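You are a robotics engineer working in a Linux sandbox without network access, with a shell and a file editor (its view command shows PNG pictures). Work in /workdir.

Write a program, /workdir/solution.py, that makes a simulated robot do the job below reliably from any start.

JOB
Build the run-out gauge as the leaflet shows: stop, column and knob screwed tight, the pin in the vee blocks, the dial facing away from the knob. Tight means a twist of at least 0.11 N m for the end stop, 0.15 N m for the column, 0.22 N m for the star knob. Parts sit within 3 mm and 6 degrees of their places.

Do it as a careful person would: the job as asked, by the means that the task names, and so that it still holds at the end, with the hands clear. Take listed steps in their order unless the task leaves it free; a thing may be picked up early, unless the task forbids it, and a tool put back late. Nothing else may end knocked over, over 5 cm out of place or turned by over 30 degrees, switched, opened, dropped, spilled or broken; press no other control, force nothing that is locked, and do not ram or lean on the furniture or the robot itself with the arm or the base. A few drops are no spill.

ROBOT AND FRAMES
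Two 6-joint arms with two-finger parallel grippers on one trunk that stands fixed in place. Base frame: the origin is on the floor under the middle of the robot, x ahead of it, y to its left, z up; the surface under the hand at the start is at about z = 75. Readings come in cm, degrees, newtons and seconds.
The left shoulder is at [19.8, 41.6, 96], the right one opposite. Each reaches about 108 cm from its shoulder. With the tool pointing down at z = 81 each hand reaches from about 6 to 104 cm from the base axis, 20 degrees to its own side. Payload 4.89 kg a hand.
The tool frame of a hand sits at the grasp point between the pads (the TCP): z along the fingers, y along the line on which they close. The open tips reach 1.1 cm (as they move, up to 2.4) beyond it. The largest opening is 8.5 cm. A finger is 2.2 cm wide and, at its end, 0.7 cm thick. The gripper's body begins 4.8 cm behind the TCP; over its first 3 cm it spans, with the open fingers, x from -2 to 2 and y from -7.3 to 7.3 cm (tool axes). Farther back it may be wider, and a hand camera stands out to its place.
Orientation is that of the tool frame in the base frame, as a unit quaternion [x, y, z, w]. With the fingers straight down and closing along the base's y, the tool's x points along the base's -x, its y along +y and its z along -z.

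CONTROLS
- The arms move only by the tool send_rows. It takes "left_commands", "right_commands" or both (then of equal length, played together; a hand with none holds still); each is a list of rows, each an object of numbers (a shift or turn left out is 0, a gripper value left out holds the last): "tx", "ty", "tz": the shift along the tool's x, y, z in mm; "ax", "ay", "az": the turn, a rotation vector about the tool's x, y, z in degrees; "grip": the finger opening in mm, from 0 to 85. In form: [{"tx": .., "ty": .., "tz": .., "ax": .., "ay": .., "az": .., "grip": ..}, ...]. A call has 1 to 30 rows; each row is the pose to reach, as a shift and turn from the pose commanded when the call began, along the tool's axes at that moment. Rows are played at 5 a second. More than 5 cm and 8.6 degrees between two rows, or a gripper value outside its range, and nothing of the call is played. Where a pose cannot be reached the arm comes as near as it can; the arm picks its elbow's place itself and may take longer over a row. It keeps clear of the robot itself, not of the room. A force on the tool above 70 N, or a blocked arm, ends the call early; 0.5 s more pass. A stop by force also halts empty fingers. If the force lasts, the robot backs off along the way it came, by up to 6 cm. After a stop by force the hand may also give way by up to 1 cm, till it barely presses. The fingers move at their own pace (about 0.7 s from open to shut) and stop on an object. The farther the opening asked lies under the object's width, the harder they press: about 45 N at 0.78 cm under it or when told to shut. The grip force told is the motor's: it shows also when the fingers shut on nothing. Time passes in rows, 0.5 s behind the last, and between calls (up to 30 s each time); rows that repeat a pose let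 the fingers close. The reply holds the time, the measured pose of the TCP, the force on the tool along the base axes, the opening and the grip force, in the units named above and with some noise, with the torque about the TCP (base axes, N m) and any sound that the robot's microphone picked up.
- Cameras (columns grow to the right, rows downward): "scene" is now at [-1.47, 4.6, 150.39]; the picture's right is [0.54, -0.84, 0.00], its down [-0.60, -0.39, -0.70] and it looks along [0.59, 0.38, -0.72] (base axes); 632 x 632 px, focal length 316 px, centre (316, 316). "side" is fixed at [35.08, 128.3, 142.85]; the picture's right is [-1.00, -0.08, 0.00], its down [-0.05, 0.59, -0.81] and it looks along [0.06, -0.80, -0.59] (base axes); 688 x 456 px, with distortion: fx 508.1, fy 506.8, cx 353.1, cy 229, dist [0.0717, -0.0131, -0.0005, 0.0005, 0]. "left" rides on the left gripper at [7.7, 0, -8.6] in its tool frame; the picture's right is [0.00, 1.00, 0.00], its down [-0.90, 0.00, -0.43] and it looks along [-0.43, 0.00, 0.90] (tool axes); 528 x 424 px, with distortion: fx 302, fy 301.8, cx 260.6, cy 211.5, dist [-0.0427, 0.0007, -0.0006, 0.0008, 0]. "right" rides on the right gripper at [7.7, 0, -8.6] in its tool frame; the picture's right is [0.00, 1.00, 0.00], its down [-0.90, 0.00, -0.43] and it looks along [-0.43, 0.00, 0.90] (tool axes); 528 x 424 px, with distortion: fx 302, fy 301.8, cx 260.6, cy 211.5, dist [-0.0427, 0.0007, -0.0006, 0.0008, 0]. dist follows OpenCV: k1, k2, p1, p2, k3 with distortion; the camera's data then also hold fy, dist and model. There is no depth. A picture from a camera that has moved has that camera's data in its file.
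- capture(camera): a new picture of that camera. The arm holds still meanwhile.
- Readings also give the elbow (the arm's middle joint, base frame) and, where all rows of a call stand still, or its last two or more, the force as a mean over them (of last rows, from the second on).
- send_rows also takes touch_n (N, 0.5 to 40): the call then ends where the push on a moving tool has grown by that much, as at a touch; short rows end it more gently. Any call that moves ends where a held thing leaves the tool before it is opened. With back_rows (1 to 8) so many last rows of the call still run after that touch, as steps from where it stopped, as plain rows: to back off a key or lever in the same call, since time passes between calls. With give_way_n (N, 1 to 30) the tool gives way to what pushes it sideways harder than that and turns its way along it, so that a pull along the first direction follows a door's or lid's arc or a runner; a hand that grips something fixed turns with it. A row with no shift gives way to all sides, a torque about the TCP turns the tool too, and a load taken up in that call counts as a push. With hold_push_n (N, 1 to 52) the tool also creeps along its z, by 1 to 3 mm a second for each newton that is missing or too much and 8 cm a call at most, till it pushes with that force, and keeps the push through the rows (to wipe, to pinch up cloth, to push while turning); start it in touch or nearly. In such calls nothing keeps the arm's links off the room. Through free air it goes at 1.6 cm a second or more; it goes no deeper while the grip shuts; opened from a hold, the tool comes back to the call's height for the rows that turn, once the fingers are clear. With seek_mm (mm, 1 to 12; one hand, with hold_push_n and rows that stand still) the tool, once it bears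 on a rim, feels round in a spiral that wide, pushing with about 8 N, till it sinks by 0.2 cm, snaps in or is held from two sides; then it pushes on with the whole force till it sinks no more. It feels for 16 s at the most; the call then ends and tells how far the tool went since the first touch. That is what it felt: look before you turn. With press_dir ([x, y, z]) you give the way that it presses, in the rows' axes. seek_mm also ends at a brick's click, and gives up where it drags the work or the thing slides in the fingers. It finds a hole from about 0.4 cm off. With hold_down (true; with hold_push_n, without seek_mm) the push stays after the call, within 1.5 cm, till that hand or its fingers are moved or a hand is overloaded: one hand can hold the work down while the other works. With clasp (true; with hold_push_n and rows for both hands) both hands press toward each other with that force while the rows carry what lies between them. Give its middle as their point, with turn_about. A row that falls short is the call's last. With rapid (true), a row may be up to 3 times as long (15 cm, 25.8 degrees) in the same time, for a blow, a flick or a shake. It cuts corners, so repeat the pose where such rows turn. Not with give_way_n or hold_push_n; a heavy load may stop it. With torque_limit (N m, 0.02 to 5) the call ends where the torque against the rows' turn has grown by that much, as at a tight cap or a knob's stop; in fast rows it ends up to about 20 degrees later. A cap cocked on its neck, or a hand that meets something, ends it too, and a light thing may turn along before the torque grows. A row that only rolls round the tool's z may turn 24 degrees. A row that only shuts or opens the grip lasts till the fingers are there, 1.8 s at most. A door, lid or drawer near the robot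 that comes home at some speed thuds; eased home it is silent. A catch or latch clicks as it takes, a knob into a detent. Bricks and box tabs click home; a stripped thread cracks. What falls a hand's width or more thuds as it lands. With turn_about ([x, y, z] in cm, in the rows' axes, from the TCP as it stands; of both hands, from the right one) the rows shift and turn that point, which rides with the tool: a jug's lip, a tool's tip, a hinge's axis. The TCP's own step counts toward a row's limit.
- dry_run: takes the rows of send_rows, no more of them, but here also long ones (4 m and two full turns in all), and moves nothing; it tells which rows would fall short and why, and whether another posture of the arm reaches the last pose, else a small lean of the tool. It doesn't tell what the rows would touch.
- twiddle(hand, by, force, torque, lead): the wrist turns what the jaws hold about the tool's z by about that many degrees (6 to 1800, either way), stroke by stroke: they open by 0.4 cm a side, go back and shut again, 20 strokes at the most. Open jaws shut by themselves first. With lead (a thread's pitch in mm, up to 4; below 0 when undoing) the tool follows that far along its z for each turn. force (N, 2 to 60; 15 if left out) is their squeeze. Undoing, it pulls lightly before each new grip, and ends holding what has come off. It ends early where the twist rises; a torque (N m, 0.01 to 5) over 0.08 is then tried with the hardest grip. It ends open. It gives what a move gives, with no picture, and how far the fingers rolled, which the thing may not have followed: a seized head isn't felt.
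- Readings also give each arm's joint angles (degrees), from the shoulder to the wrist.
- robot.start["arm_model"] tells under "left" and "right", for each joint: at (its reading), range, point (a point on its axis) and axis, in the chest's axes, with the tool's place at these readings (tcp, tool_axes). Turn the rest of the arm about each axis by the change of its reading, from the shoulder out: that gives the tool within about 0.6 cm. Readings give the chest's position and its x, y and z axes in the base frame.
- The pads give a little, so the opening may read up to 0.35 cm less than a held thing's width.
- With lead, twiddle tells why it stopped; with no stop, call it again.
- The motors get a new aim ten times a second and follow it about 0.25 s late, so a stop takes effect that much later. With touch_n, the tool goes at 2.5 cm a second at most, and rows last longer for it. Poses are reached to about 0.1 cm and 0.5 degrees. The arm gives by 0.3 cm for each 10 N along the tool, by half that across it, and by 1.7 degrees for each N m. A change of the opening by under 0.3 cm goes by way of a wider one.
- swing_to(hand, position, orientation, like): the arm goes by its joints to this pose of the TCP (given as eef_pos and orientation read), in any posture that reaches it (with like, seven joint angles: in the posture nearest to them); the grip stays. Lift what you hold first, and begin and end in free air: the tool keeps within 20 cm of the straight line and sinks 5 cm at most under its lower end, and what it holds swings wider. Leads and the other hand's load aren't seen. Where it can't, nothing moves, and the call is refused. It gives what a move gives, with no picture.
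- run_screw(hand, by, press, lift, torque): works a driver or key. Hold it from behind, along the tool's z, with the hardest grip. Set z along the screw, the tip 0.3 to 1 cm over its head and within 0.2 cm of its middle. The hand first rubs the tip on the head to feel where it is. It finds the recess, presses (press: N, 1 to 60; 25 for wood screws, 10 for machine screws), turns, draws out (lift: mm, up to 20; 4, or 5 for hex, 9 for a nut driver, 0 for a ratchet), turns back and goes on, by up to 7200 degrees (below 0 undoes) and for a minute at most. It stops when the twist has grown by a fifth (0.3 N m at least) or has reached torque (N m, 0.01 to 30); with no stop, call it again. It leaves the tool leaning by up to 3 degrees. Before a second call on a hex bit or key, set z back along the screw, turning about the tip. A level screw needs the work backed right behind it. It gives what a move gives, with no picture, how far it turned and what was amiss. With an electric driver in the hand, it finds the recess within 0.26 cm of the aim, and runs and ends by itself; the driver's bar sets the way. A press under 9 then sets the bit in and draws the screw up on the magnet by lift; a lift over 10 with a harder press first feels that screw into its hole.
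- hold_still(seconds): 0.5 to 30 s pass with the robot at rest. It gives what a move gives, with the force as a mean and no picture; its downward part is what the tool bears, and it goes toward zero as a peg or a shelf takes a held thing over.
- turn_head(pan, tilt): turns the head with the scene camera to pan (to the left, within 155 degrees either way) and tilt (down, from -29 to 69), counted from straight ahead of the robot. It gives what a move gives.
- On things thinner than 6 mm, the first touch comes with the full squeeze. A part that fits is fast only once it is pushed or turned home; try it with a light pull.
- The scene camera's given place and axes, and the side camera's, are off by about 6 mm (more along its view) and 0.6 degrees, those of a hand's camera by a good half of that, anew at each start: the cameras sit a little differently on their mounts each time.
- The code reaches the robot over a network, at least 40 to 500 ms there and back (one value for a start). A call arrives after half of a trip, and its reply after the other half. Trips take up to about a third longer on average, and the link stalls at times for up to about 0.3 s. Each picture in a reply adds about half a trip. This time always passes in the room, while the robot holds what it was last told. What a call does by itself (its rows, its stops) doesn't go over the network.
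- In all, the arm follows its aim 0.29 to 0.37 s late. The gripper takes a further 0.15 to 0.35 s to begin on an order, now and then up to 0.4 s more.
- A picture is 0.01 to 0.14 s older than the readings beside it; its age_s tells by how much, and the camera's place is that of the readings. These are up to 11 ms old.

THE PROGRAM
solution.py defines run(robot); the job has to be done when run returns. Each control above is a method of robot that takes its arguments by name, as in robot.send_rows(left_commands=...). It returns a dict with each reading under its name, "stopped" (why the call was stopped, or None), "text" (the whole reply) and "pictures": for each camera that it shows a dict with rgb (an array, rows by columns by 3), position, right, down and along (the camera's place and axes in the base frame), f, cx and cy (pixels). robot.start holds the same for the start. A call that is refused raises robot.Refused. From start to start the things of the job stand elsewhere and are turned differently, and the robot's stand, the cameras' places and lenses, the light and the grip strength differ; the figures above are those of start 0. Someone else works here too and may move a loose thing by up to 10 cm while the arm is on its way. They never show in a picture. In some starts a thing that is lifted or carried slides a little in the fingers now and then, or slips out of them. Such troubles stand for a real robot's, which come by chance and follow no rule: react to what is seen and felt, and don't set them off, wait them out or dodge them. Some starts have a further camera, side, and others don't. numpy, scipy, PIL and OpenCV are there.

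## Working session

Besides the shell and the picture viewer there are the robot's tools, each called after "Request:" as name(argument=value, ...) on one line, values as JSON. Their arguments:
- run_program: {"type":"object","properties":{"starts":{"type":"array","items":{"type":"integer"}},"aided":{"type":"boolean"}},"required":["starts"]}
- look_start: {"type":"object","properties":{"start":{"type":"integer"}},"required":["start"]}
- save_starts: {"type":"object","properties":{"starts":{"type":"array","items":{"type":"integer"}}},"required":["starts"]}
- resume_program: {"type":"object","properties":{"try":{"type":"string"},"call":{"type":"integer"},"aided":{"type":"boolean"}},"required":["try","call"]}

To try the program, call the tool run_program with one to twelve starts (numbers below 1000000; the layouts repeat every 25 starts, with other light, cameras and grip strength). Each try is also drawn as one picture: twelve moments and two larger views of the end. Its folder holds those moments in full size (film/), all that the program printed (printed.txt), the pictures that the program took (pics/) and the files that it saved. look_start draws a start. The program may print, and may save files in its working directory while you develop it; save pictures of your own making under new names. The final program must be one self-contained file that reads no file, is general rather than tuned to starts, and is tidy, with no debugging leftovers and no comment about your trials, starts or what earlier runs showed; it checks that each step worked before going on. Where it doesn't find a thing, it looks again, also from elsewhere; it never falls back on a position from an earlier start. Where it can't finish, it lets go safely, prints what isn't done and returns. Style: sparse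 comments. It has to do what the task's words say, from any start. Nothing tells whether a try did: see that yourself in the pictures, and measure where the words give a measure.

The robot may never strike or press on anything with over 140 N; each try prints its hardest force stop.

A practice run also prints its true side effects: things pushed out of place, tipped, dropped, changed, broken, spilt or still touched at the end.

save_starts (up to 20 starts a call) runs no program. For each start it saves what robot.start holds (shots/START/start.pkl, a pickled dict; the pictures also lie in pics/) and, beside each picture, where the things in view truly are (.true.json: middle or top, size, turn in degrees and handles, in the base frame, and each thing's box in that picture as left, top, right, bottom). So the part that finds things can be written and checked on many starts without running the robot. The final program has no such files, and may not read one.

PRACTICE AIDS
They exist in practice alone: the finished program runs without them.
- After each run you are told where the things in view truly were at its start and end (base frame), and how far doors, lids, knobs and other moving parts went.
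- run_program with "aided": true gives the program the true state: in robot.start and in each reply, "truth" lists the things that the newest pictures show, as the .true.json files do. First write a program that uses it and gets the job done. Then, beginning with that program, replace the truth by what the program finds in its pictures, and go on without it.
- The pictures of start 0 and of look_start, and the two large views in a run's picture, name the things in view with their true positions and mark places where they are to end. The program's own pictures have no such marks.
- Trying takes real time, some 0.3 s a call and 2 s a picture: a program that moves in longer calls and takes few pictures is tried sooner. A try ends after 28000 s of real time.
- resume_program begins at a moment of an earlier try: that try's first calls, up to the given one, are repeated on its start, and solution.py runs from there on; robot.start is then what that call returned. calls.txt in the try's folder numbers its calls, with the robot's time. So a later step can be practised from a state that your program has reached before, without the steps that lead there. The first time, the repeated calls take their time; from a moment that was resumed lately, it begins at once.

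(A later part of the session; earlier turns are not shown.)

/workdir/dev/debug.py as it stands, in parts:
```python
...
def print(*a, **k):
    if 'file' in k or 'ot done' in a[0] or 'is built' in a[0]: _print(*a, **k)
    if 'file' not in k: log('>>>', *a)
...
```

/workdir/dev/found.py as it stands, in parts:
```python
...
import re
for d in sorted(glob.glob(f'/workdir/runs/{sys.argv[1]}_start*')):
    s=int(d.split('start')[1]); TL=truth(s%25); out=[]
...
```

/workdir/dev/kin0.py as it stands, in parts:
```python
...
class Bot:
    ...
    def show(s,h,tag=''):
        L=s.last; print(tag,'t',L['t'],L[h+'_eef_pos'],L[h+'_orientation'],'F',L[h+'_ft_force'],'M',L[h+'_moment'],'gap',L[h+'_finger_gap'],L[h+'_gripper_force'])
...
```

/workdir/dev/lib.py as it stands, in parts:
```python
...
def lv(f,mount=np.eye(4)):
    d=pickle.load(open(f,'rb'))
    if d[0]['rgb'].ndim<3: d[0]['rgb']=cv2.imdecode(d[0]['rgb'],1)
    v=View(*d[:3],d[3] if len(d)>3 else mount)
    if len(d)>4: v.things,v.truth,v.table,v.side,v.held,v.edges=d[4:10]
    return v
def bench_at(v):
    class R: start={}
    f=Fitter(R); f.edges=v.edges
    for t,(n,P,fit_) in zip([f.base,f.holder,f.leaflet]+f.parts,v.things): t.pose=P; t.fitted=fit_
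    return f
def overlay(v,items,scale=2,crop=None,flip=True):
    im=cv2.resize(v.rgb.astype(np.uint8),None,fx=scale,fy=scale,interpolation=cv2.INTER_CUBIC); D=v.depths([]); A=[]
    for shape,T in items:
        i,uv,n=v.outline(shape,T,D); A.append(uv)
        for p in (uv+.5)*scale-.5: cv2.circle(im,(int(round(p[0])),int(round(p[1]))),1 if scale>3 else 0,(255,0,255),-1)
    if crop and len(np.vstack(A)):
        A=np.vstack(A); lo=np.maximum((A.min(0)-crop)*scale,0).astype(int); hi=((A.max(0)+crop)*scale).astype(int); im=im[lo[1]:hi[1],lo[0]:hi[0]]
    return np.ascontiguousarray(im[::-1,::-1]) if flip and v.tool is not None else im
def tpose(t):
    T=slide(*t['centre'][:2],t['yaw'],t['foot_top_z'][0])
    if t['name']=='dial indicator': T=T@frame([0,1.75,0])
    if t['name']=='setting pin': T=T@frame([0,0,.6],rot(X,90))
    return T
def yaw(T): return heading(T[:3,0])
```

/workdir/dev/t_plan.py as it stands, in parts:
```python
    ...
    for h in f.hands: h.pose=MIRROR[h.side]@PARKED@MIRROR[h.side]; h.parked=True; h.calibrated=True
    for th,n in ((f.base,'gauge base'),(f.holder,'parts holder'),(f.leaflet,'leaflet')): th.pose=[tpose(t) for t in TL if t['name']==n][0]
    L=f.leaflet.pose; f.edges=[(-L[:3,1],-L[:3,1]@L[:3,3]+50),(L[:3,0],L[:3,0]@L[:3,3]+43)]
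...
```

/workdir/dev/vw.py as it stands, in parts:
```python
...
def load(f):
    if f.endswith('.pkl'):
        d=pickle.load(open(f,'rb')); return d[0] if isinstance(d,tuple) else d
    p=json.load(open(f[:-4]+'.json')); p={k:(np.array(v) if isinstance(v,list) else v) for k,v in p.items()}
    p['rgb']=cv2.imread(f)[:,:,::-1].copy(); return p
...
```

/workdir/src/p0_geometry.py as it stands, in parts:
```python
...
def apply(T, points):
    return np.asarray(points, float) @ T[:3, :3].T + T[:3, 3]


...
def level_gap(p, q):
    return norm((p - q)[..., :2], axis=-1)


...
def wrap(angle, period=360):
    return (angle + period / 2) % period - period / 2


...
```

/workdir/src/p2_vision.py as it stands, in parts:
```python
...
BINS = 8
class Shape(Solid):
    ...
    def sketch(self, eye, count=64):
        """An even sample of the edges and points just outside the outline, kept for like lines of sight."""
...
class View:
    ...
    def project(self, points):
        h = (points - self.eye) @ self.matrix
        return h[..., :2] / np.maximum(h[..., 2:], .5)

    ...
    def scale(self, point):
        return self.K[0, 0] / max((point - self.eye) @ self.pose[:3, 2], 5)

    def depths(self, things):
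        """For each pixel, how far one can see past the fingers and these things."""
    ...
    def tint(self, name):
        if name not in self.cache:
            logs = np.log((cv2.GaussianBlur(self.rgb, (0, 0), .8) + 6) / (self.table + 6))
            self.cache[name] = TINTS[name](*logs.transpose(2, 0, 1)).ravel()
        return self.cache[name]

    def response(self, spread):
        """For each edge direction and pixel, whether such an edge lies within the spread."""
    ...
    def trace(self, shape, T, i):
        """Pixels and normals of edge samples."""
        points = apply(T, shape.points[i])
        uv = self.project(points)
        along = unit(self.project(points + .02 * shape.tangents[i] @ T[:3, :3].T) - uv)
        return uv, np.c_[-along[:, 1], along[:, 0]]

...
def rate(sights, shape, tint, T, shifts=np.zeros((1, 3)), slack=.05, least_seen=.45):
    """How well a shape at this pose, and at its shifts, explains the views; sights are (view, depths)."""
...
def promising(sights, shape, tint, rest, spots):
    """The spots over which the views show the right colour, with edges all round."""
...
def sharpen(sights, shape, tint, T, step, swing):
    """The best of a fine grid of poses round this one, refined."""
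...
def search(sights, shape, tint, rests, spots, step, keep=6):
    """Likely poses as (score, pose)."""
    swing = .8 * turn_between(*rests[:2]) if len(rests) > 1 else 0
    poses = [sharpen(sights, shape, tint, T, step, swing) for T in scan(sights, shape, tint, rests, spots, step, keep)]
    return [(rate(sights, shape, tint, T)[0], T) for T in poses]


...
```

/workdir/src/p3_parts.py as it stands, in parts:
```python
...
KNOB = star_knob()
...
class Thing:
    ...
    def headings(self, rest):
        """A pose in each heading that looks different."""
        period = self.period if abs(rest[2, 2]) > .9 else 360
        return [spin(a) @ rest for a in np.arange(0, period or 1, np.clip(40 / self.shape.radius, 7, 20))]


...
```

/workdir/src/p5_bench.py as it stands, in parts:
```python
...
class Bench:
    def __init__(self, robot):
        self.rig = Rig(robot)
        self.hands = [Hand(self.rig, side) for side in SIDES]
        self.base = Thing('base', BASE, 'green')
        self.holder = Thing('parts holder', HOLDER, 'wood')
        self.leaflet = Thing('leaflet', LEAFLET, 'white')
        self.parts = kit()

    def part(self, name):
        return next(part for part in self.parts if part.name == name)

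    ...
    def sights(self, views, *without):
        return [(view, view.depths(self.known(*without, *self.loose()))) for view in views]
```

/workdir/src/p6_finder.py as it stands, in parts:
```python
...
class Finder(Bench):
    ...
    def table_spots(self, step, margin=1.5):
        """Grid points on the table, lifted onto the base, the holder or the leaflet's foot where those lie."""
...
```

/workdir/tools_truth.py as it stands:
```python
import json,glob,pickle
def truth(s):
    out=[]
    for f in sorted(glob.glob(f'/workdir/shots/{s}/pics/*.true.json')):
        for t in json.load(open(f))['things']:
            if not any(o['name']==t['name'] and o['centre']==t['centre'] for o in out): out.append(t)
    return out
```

View /workdir/pics/a.png

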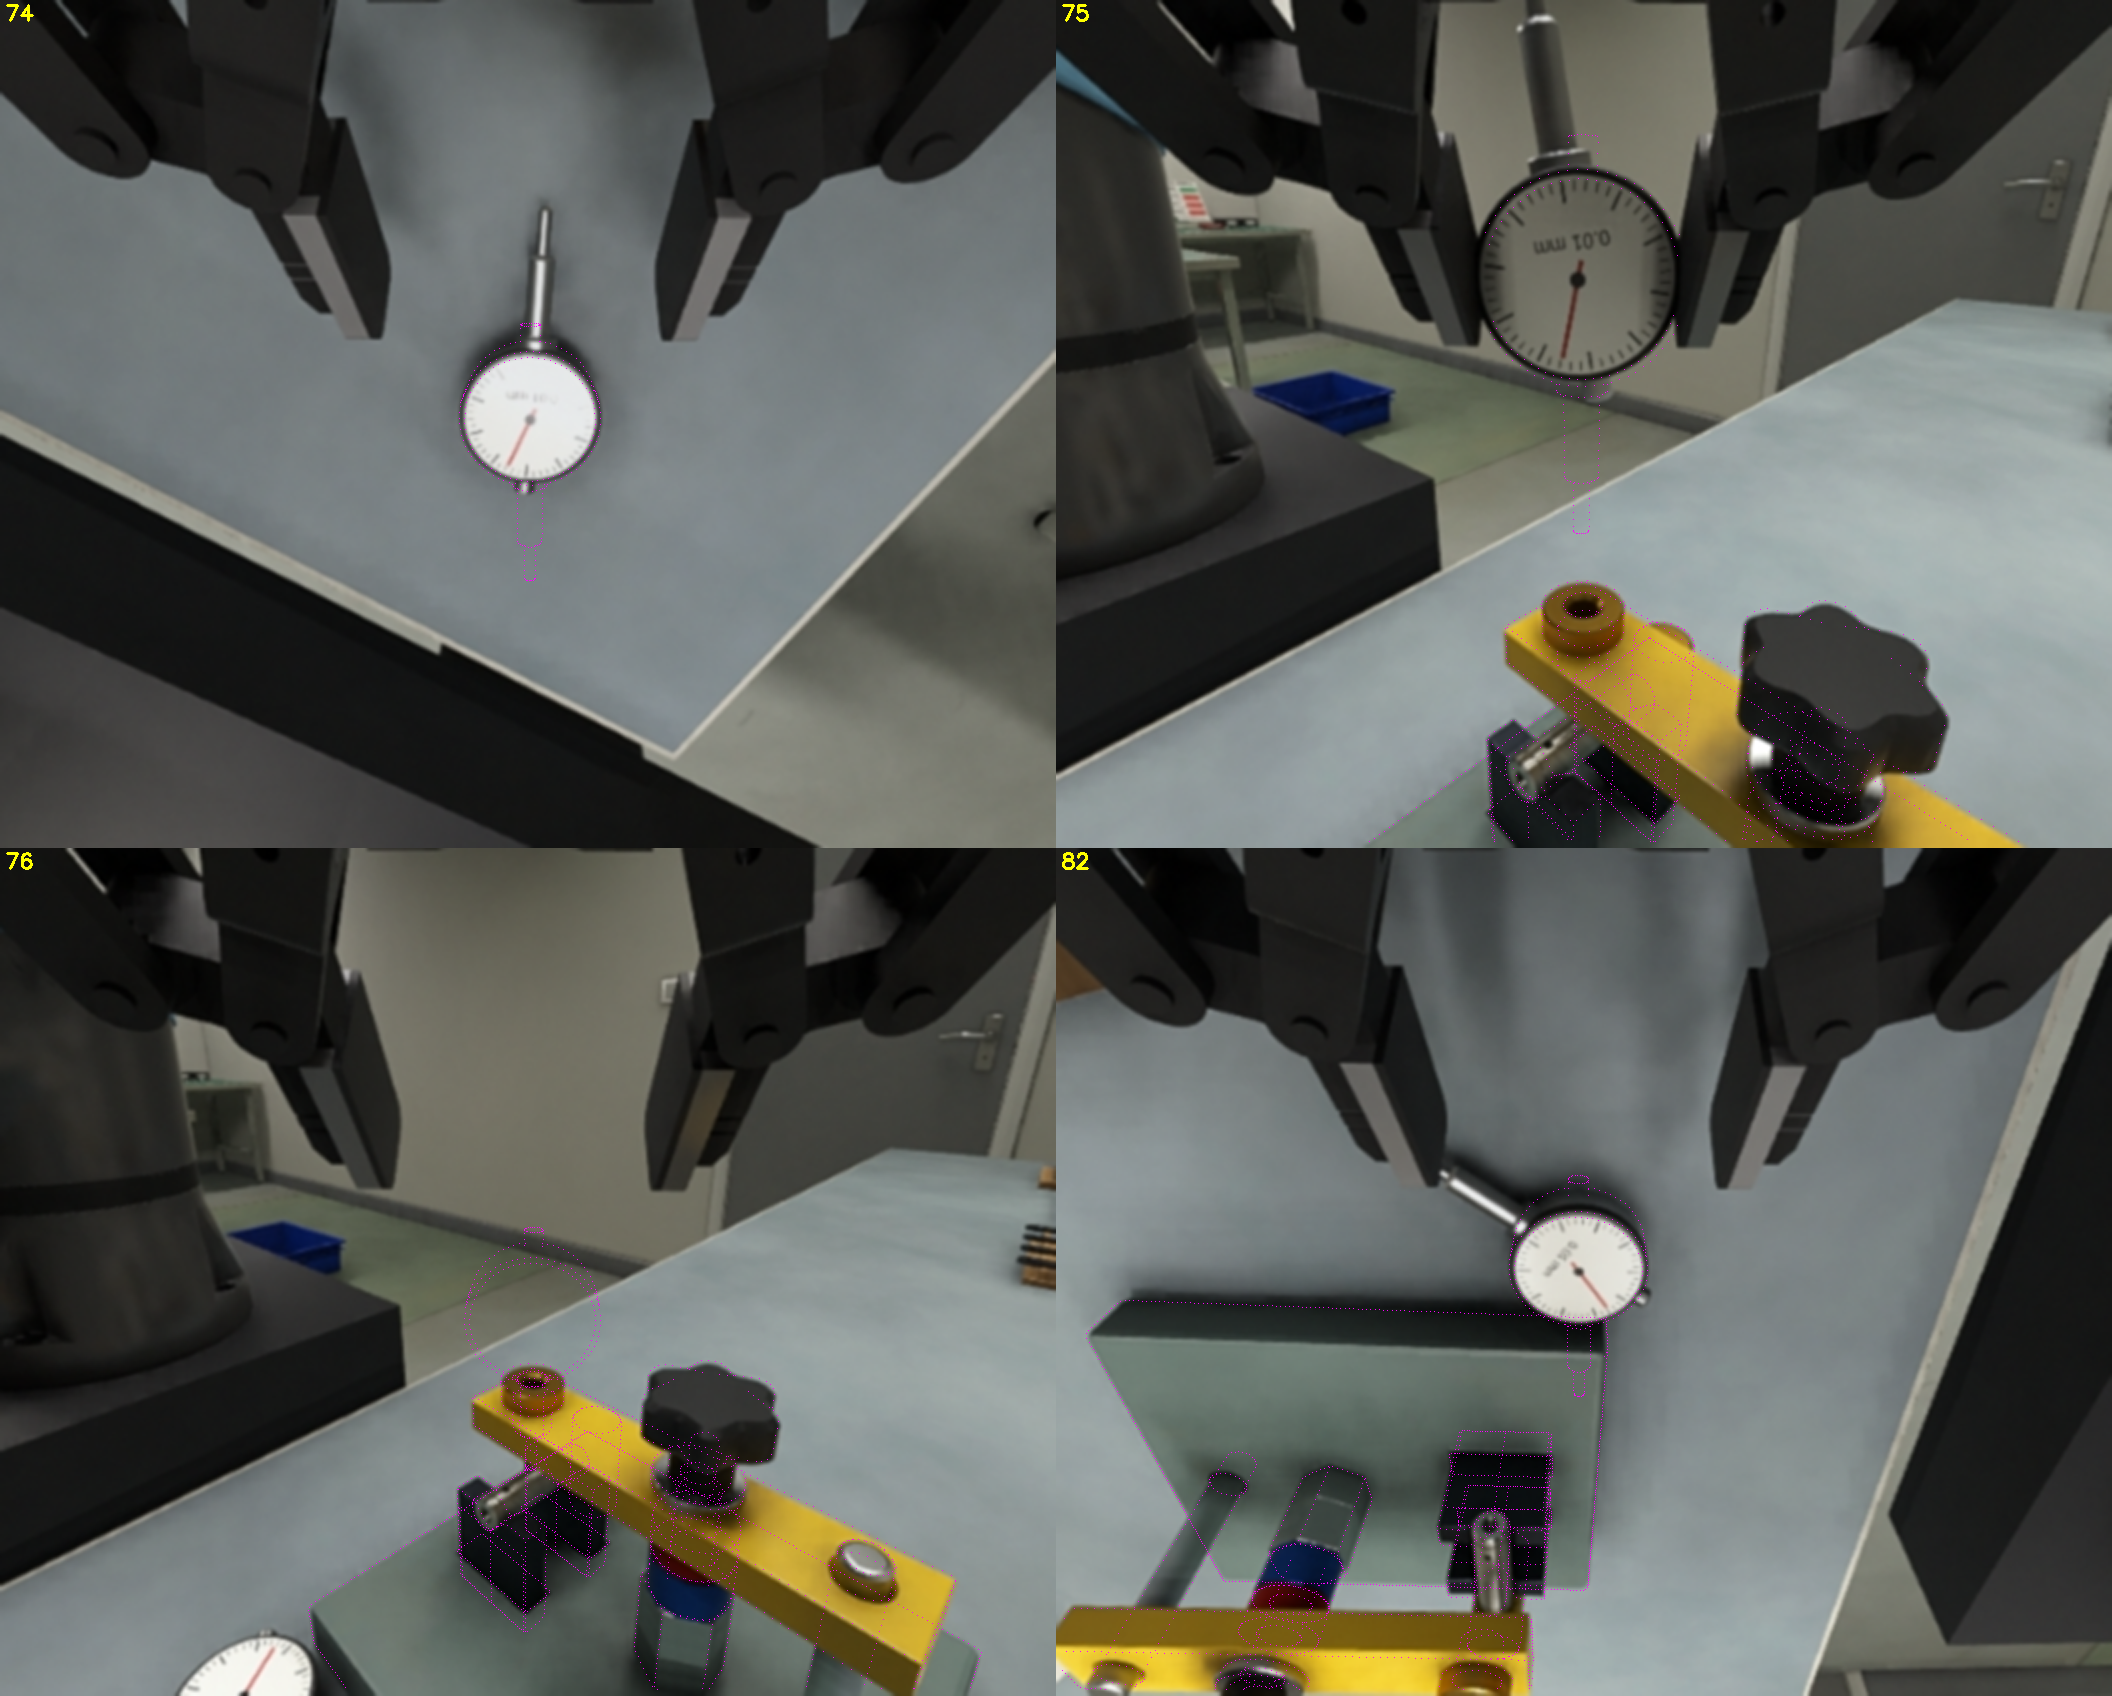

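View /workdir/pics/b.png

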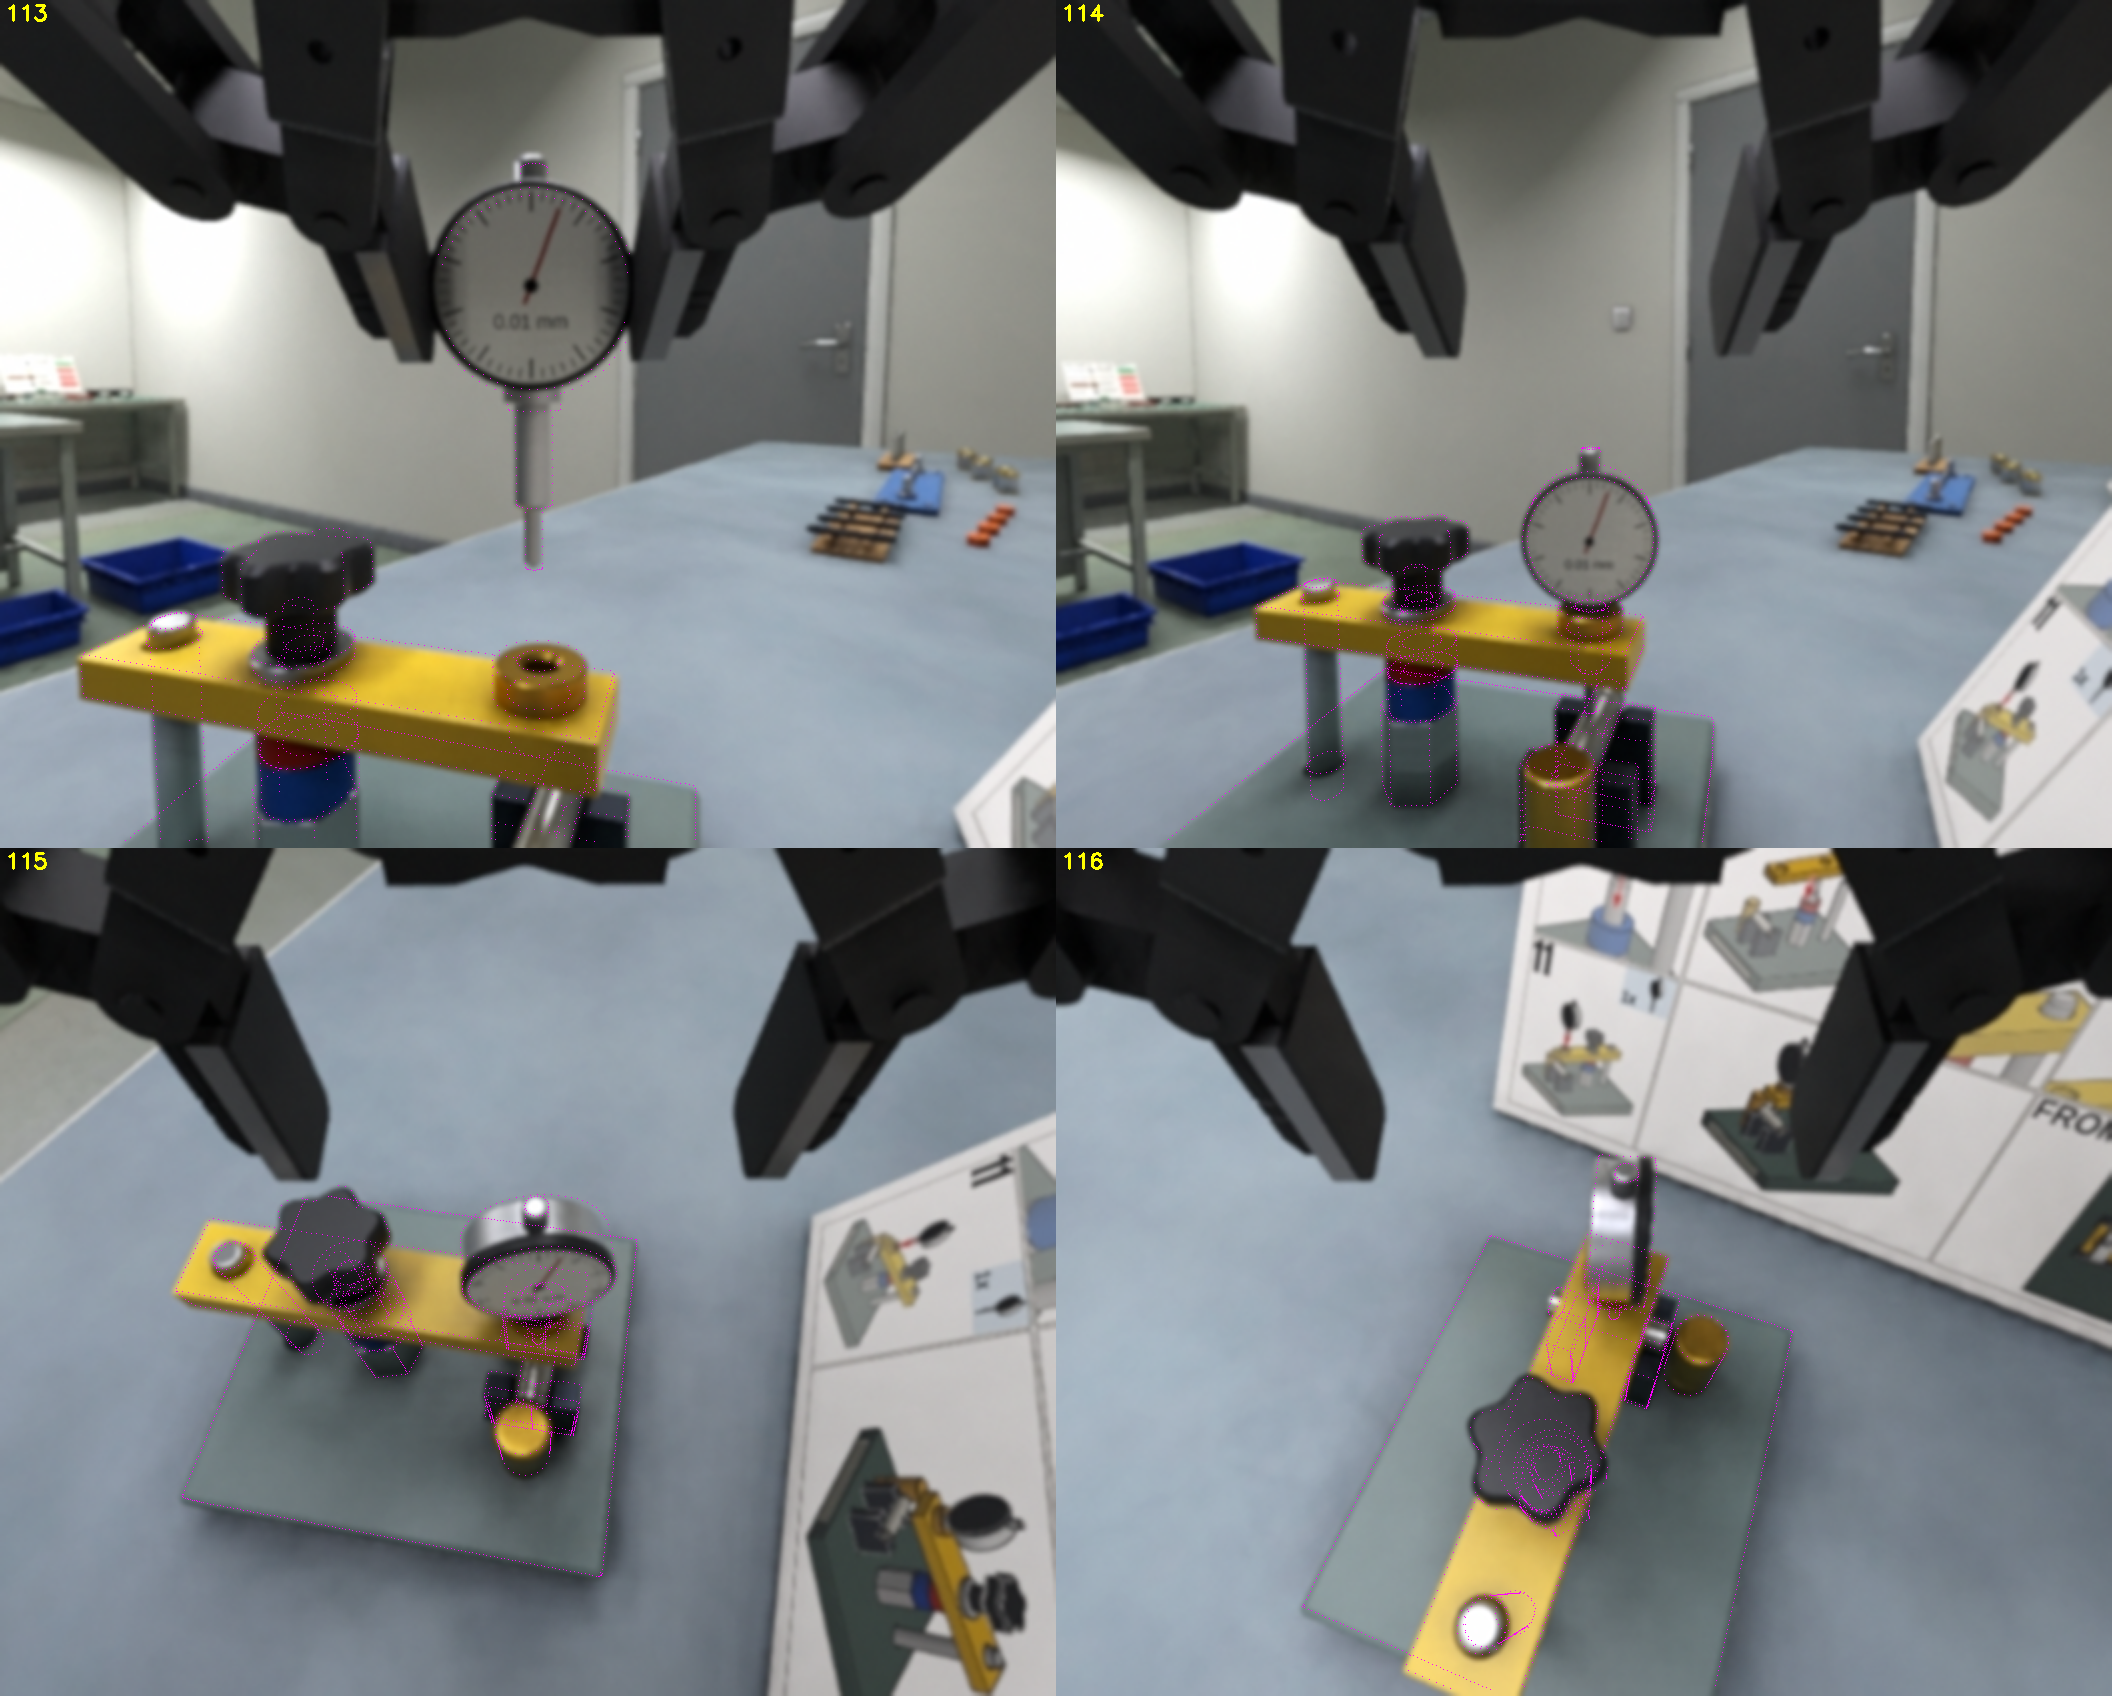

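View /workdir/pics/c.png

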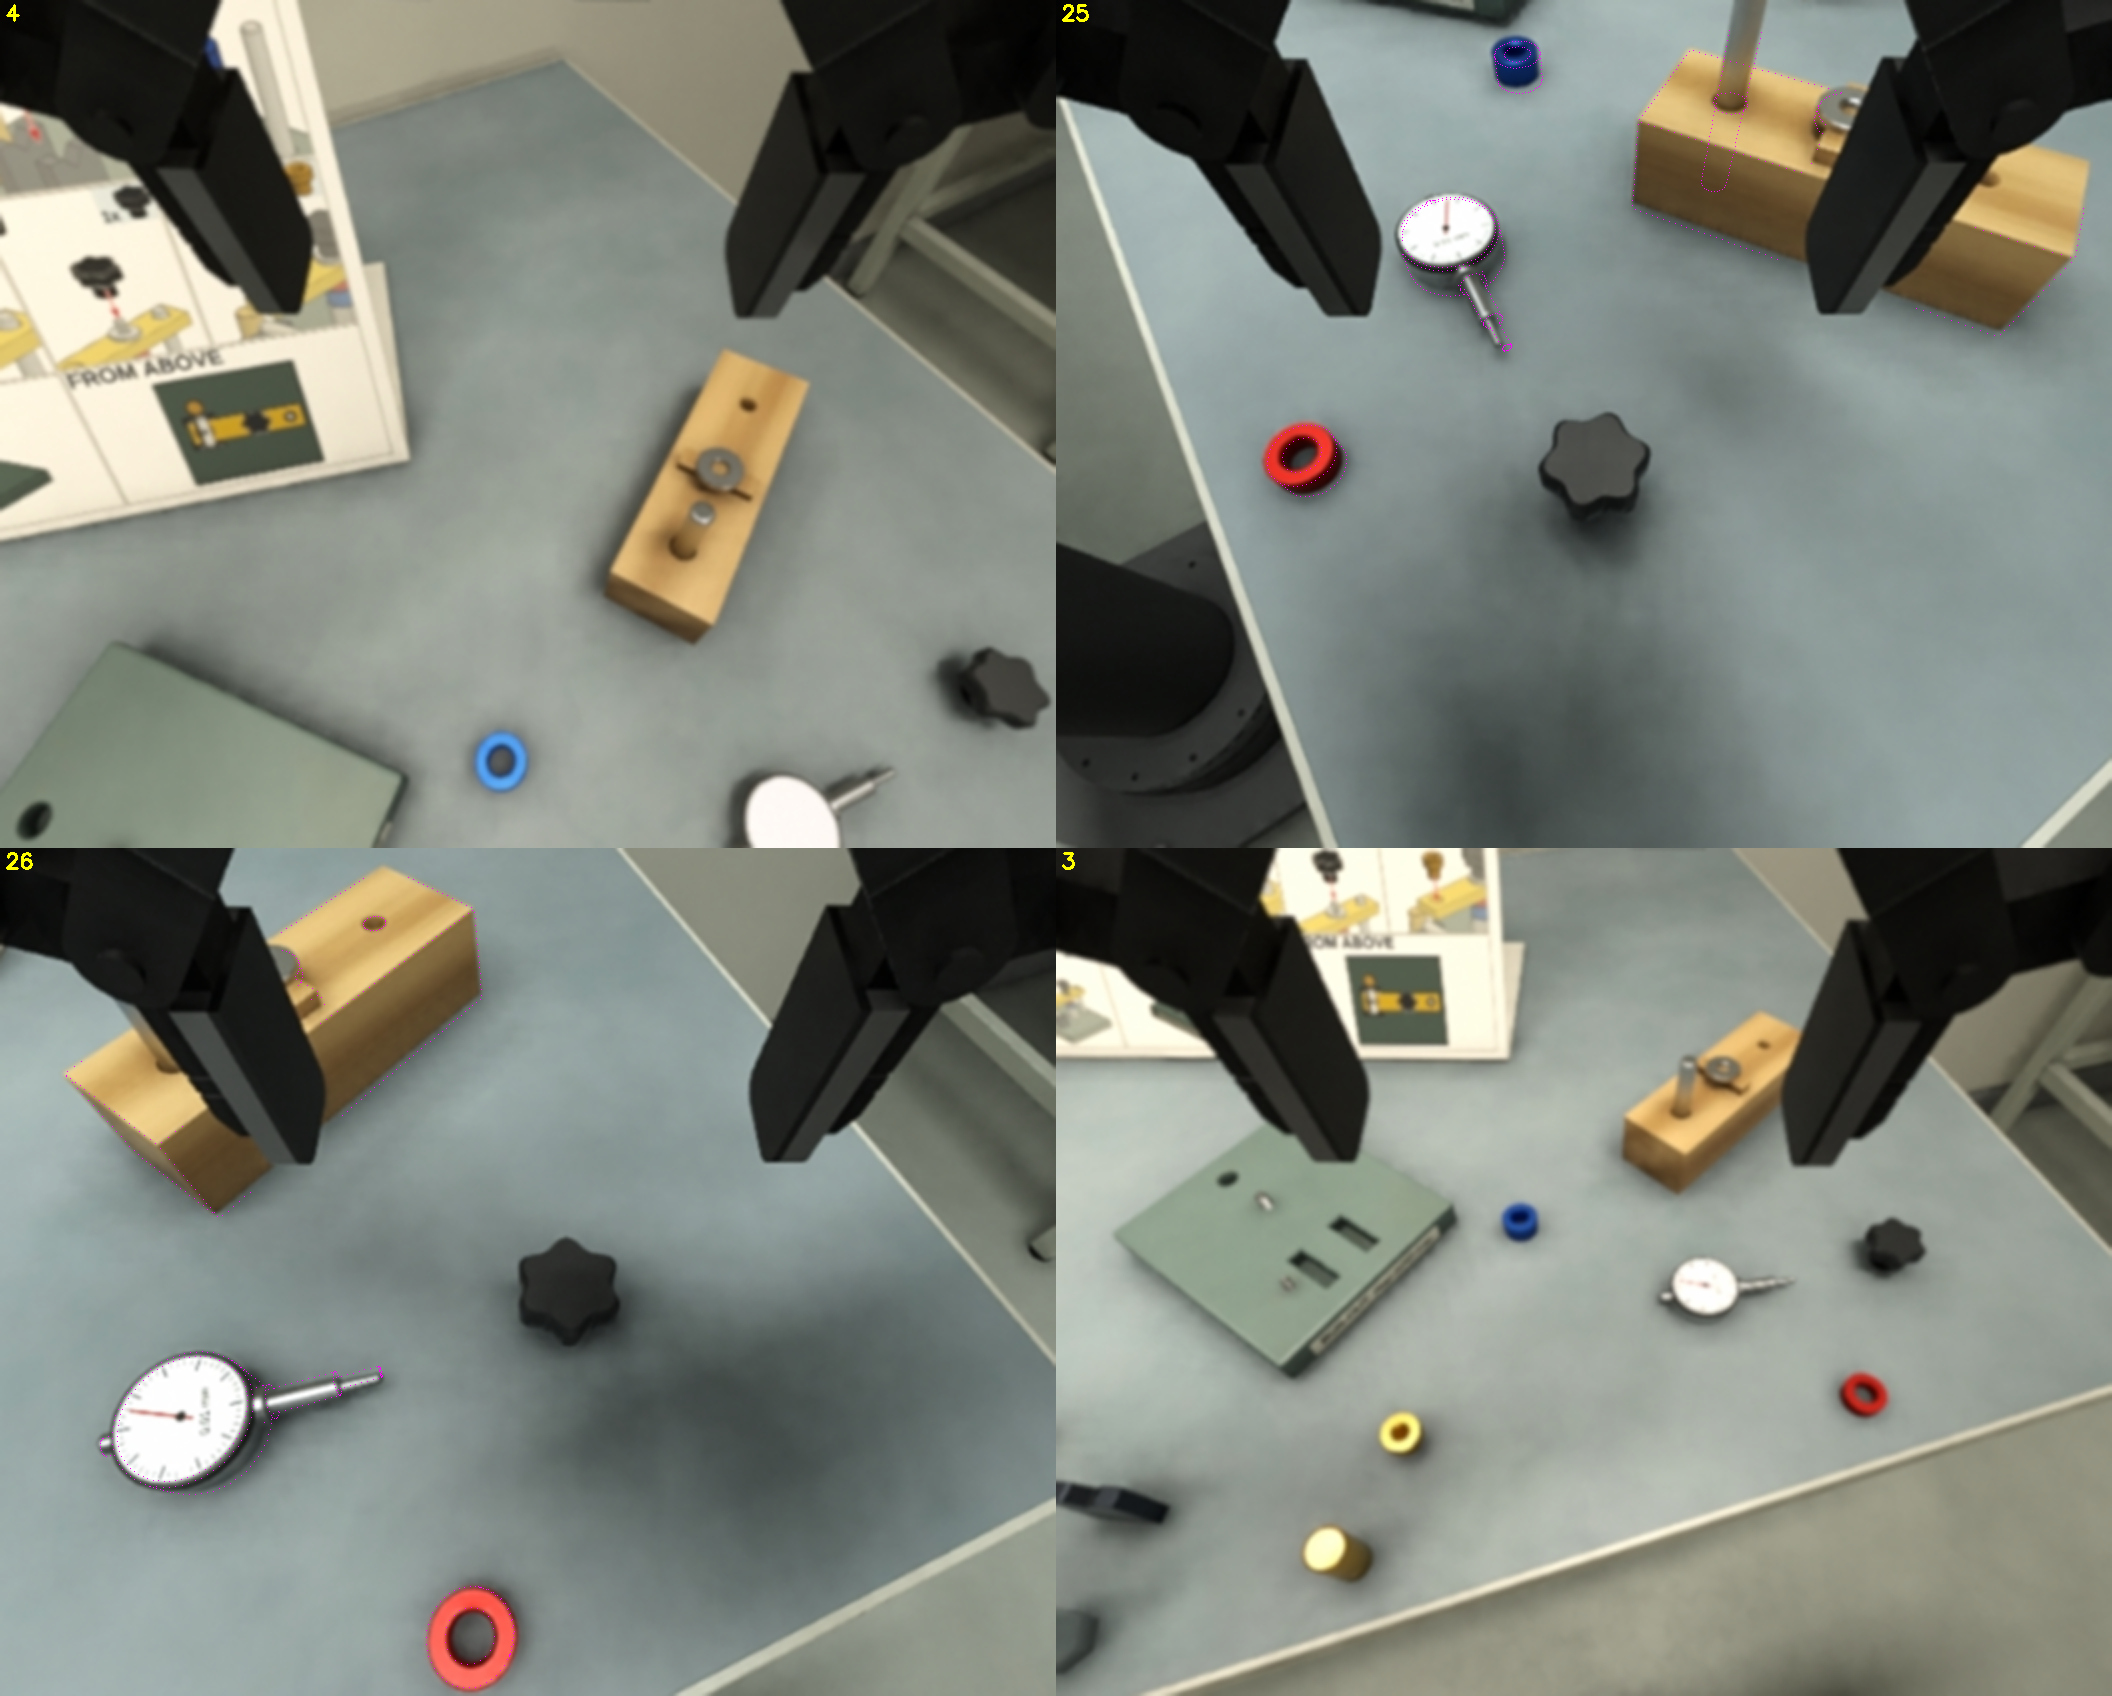

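```bash
cd /workdir && cat > dev/t_x.py <<'EOF'
exec(open('/workdir/dev/lib.py').read())
def parts_of(v,shape,tint,T,depths,slack=.05):
    self=v; shifts=np.zeros((1,3))
    i, beside = shape.sketch(apply(inv(T), self.eye))
    normals = self.trace(shape, T, i)[1]
    bins = np.round(np.arctan2(normals[:, 1], normals[:, 0]) / np.pi * BINS).astype(int) % BINS
    h = ((apply(T, np.r_[shape.points[i], shape.inner, beside]) - self.eye) @ self.matrix).astype(np.float32)[None]
    pixel = self.pixel(h[..., :2] / np.maximum(h[..., 2:], .5))
    n, m = len(i), len(i) + len(shape.inner)
    seen, ground = h[:, :m, 2] < depths[pixel[:, :m]] + .15, depths[pixel[:, m:]] > 500
    edges = self.response(slack * self.scale(T[:3, 3]))[bins, pixel[:, :n]].astype(np.float32) * seen[:, :n]
    mean = edges.sum(1) / (seen[:, :n].sum(1) + 1)
    facing = np.cos((bins[:, None] - np.arange(BINS)) * np.pi / BINS) ** 6
    weakest = ((edges @ facing + mean[:, None]) / (seen[:, :n] @ facing + 1)).min(1)
    colour = (self.tint(tint)[pixel[:, n:m]] * seen[:, n:]).sum(1) / (seen[:, n:].sum(1) + .5)
    bare = ((self.tint('table')[pixel[:, m:]] * ground).sum(1) + 3) / (ground.sum(1) + 3)
    return 'seen %.2f mean %.2f weakest %.2f colour %.2f bare %.2f'%(seen[:,:n].mean(),mean[0],weakest[0],colour[0],bare[0])
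if __name__=='__main__':
  ims=[]
  for n in (3,4,25,26):
    v=lv(f'/workdir/runs/014_start5/v{n:03d}.pkl'); f=bench_at(v); k=f.part('star knob')
    t=[t for t in v.truth if 'knob' in t['name']][0]; T=tpose(t); s=f.sights([v],k)
    T2=sharpen(s,KNOB,'black',T,.3,30)
    print(n,t['centre'],t['yaw'],T2[:3,3],yaw(T2),v.table,parts_of(v,KNOB,'black',T2,s[0][1]),rate(s,KNOB,'black',T2))
    im=overlay(v,[(KNOB,T2)],6,crop=12); ims.append(cv2.resize(im,(450,450)))
  cv2.imwrite('/workdir/pics/show.png',np.hstack(ims)[...,::-1])
EOF
python3 dev/t_x.py
```

```text
3 [45.4, -30.1, 76.3] 129.0 [ 45.44 -29.78  75.  ] 129.16861394475683 [165.44 173.34 164.06] seen 1.00 mean 0.47 weakest 0.44 colour 0.98 bare 1.00 [0.45]
4 [45.4, -30.1, 76.3] 129.0 [ 45.64 -29.7   75.  ] 127.69485384924151 [146.44 153.59 143.92] seen 0.97 mean 0.43 weakest 0.28 colour 0.98 bare 0.93 [0.36]
25 [45.4, -30.1, 76.3] 129.0 [ 45.41 -30.05  75.  ] 129.4215321761618 [159.17 175.49 173.58] seen 1.00 mean 0.57 weakest 0.47 colour 0.98 bare 0.91 [0.52]
26 [45.4, -30.1, 76.3] 129.0 [ 45.41 -30.26  75.  ] 129.02008161188203 [155.57 171.01 169.33] seen 1.00 mean 0.63 weakest 0.59 colour 0.98 bare 0.99 [0.61]
```

View /workdir/pics/show.png

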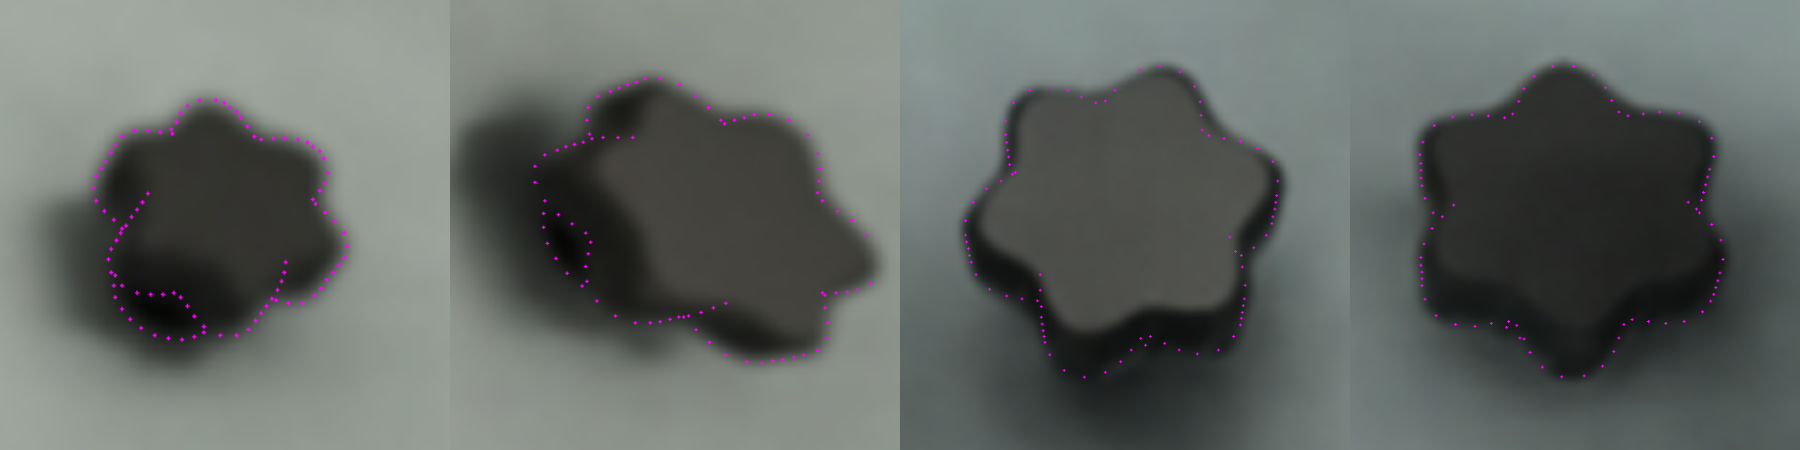

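```bash
cd /workdir && cat > dev/t_y.py <<'EOF'
exec(open('/workdir/dev/lib.py').read())
vs=[lv(f'/workdir/runs/014_start5/v{n:03d}.pkl') for n in (25,26)]; f=bench_at(vs[0]); k=f.part('star knob')
c=np.array([45.4,-30.1,75]); L=f.leaflet.pose
print(f.edges,[o-n@c for n,o in f.edges],apply(inv(L),c))
sp=f.table_spots(.35); sp=sp[level_gap(sp,c)<5]; print(len(sp),level_gap(sp,c).min())
near=promising(f.sights(vs,k),KNOB,'black',k.rests[0],sp); print(len(near),level_gap(near,c).min())
for v in vs:
    print(v.tint('black').reshape(v.height,-1)[tuple(v.project(c+1.35*Z).astype(int)[::-1])])
print([round(yaw(T)) for T in k.headings(k.rests[0])])
print([(round(s,2),T[:3,3],yaw(T)) for s,T in search(f.sights(vs,k),KNOB,'black',k.headings(k.rests[0]),near,.35,4)])
EOF
python3 dev/t_y.py
```

```text
[(array([-0.18, -0.98,  0.  ]), np.float64(29.116395682643933))] [np.float64(7.71838189960571)] [ 48.34 -30.73   0.  ]
281 0.6564829378542053
93 0.6564829378542053
1.0
1.0
[0, 18, 36, 54]
[(np.float64(0.1), array([ 45.21, -29.62,  75.  ]), np.float64(39.10980802766122))]
```

```bash
cd /workdir && cat > dev/end.py <<'EOF'
# offsets of the parts from their seats, from the truth of the last views
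exec(open('/workdir/dev/lib.py').read())
for d in sorted(glob.glob(f'/workdir/runs/{sys.argv[1]}_start*')):
    fs=sorted(glob.glob(d+'/v*.pkl'))[-4:]; TL={}
    for x in fs:
        for t in pickle.load(open(x,'rb'))[5] or []:
            k=t['name']
            if k in TL and norm(np.subtract(TL[k]['centre'],t['centre']))>2 and 'vee' in k: k+='2'
            TL[k]=t
    if 'gauge base' not in TL: continue
    v=lv(fs[-1]); B=v.things[0][1]; Bt=tpose(TL['gauge base']); out=['base err %s %.1f'%((Bt[:2,3]-B[:2,3]),wrap(yaw(Bt)-yaw(B)))]
    for k,t in TL.items():
        if k in('gauge base','leaflet','parts holder'): continue
        p=apply(inv(B),t['centre'])
        if norm(p[:2])<10: out.append('%s %.2f %.2f %.1f y%.0f t%.0f'%(k.split()[-1],*p,wrap(t['yaw']-yaw(B)),t['tilt']))
    print(d[-10:],' | '.join(out))
EOF
python3 dev/end.py 014; grep -h ">>> With\|>>> Sett" runs/014*/log.txt | cut -c12-150 | sort | uniq -c | sort -rn | head -20
```

```text
014_start0 base err [0.08 0.13] -0.2 | block -1.61 -4.79 3.3 y-0 t0 | block2 1.79 -4.76 3.3 y-0 t0 | pin 0.14 -4.76 5.4 y-90 t90 | rod 0.24 5.98 5.5 y-105 t1 | spacer 0.11 1.73 6.2 y-52 t0 | spacer 0.11 1.73 7.4 y-92 t0 | arm 0.17 0.65 8.5 y-2 t0 | washer 0.16 1.64 9.3 y-102 t0 | bush -0.04 -4.84 8.9 y-7 t0 | indicator -0.08 -4.75 10.6 y180 t0 | stop -3.39 -4.74 4.5 y-16 t0 | column 0.11 1.73 6.6 y-14 t0 | knob 0.11 1.73 10.8 y104 t0
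014_start1 base err [-0.04  0.03] -0.2 | block 1.67 -4.89 3.4 y-0 t0 | block2 -1.68 -4.79 3.4 y180 t0 | pin -0.02 -4.79 5.5 y90 t90 | rod -0.13 5.95 5.6 y34 t2 | spacer -0.04 1.70 6.3 y101 t0 | spacer -0.00 1.60 7.5 y159 t0 | arm 0.05 0.53 8.6 y3 t0 | washer -0.00 1.60 9.4 y50 t0 | bush 0.33 -4.85 9.0 y169 t0 | indicator 0.29 -4.76 10.7 y180 t0 | stop -3.52 -4.86 4.6 y-143 t0 | column -0.00 1.60 6.7 y94 t0 | knob -0.00 1.60 10.9 y-31 t0
014_start2 base err [ 0.02 -0.02] 0.4 | block 1.72 -4.85 3.5 y-180 t0 | block2 -1.68 -4.91 3.5 y-180 t0 | pin 0.20 -4.91 5.6 y-90 t90 | rod 0.02 5.97 5.6 y-147 t0 | spacer 0.07 1.67 6.4 y17 t0 | spacer 0.07 1.67 7.6 y-161 t0 | arm 0.04 0.55 8.7 y-1 t0 | washer 0.07 1.67 9.5 y-153 t0 | bush 0.06 -4.86 9.1 y-43 t0 | indicator 0.02 -4.77 10.8 y-75 t0 | stop -3.47 -4.87 4.7 y-148 t0 | column 0.07 1.67 6.8 y-105 t0 | knob 0.07 1.67 11.0 y-151 t0
014_start3 base err [ 0.03 -0.04] -0.1 | block -1.67 -4.79 3.4 y180 t0 | block2 1.75 -4.75 3.4 y180 t0 | pin 0.11 -4.76 5.5 y91 t90 | rod -0.03 6.00 5.6 y124 t1 | spacer -0.01 1.72 6.3 y22 t0 | spacer -0.01 1.72 7.5 y-146 t0 | arm -0.07 0.64 8.6 y1 t0 | washer -0.01 1.72 9.4 y134 t0 | bush 0.11 -4.76 9.0 y-23 t0 | indicator 0.17 -4.68 10.7 y180 t0 | stop -3.53 -4.77 4.6 y92 t0 | column -0.01 1.72 6.7 y2 t0 | knob -0.01 1.72 10.9 y-61 t0
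014_start4 base err [0.04 0.01] 0.5 | block -1.76 -4.75 3.4 y179 t0 | block2 1.76 -4.81 3.4 y-1 t0 | pin 0.05 -4.78 5.5 y89 t90 | rod 0.01 6.07 5.5 y31 t0 | spacer -0.08 1.74 6.3 y-168 t0 | spacer -0.08 1.74 7.5 y84 t0 | arm 0.03 0.65 8.6 y1 t0 | washer 0.02 1.75 9.4 y47 t0 | bush 0.15 -4.77 9.0 y59 t0 | indicator 1.18 -5.07 13.2 y6 t133 | stop -3.48 -4.71 4.6 y-118 t0 | column 0.02 1.75 6.7 y92 t0 | knob 0.02 1.75 10.9 y59 t0
014_start5 base err [-0.07  0.01] 0.2
014_start6 base err [ 0.06 -0.02] 0.2 | block -1.71 -4.75 3.2 y-180 t0 | block2 1.63 -4.74 3.2 y-1 t0 | pin 0.21 -4.76 5.3 y88 t90 | rod -0.20 6.08 5.4 y33 t2 | spacer -0.08 1.76 6.1 y51 t0 | spacer -0.08 1.76 7.3 y-126 t0 | arm -0.03 0.69 8.4 y3 t0 | washer 0.00 1.69 9.2 y34 t0 | bush 0.35 -4.74 8.8 y171 t0 | indicator 0.35 -4.74 10.5 y-1 t0 | stop -3.49 -4.74 4.4 y-35 t0 | column -0.08 1.76 6.5 y19 t0 | knob -0.08 1.76 10.7 y106 t0
014_start7 base err [ 0.03 -0.01] -0.0 | stop -3.52 -4.85 4.5 y139 t0
      9  >>> With the dial indicator: the dial indicator was not found.
      2  >>> With the dial indicator: it did not stay where it was put.
      1  >>> With the gauge arm: the grasp failed.
      1  >>> With the gauge arm: stopped in row 9 (right hand): the held thing left the tool; the commanded pose is now the measured one.
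      1  >>> With the gauge arm: it would not go in.
      1  >>> With the gauge arm: it is no longer where it was.
      1  >>> With the end stop: stopped in row 4 (left hand): the held thing left the tool; the commanded pose is now the measured one.
```

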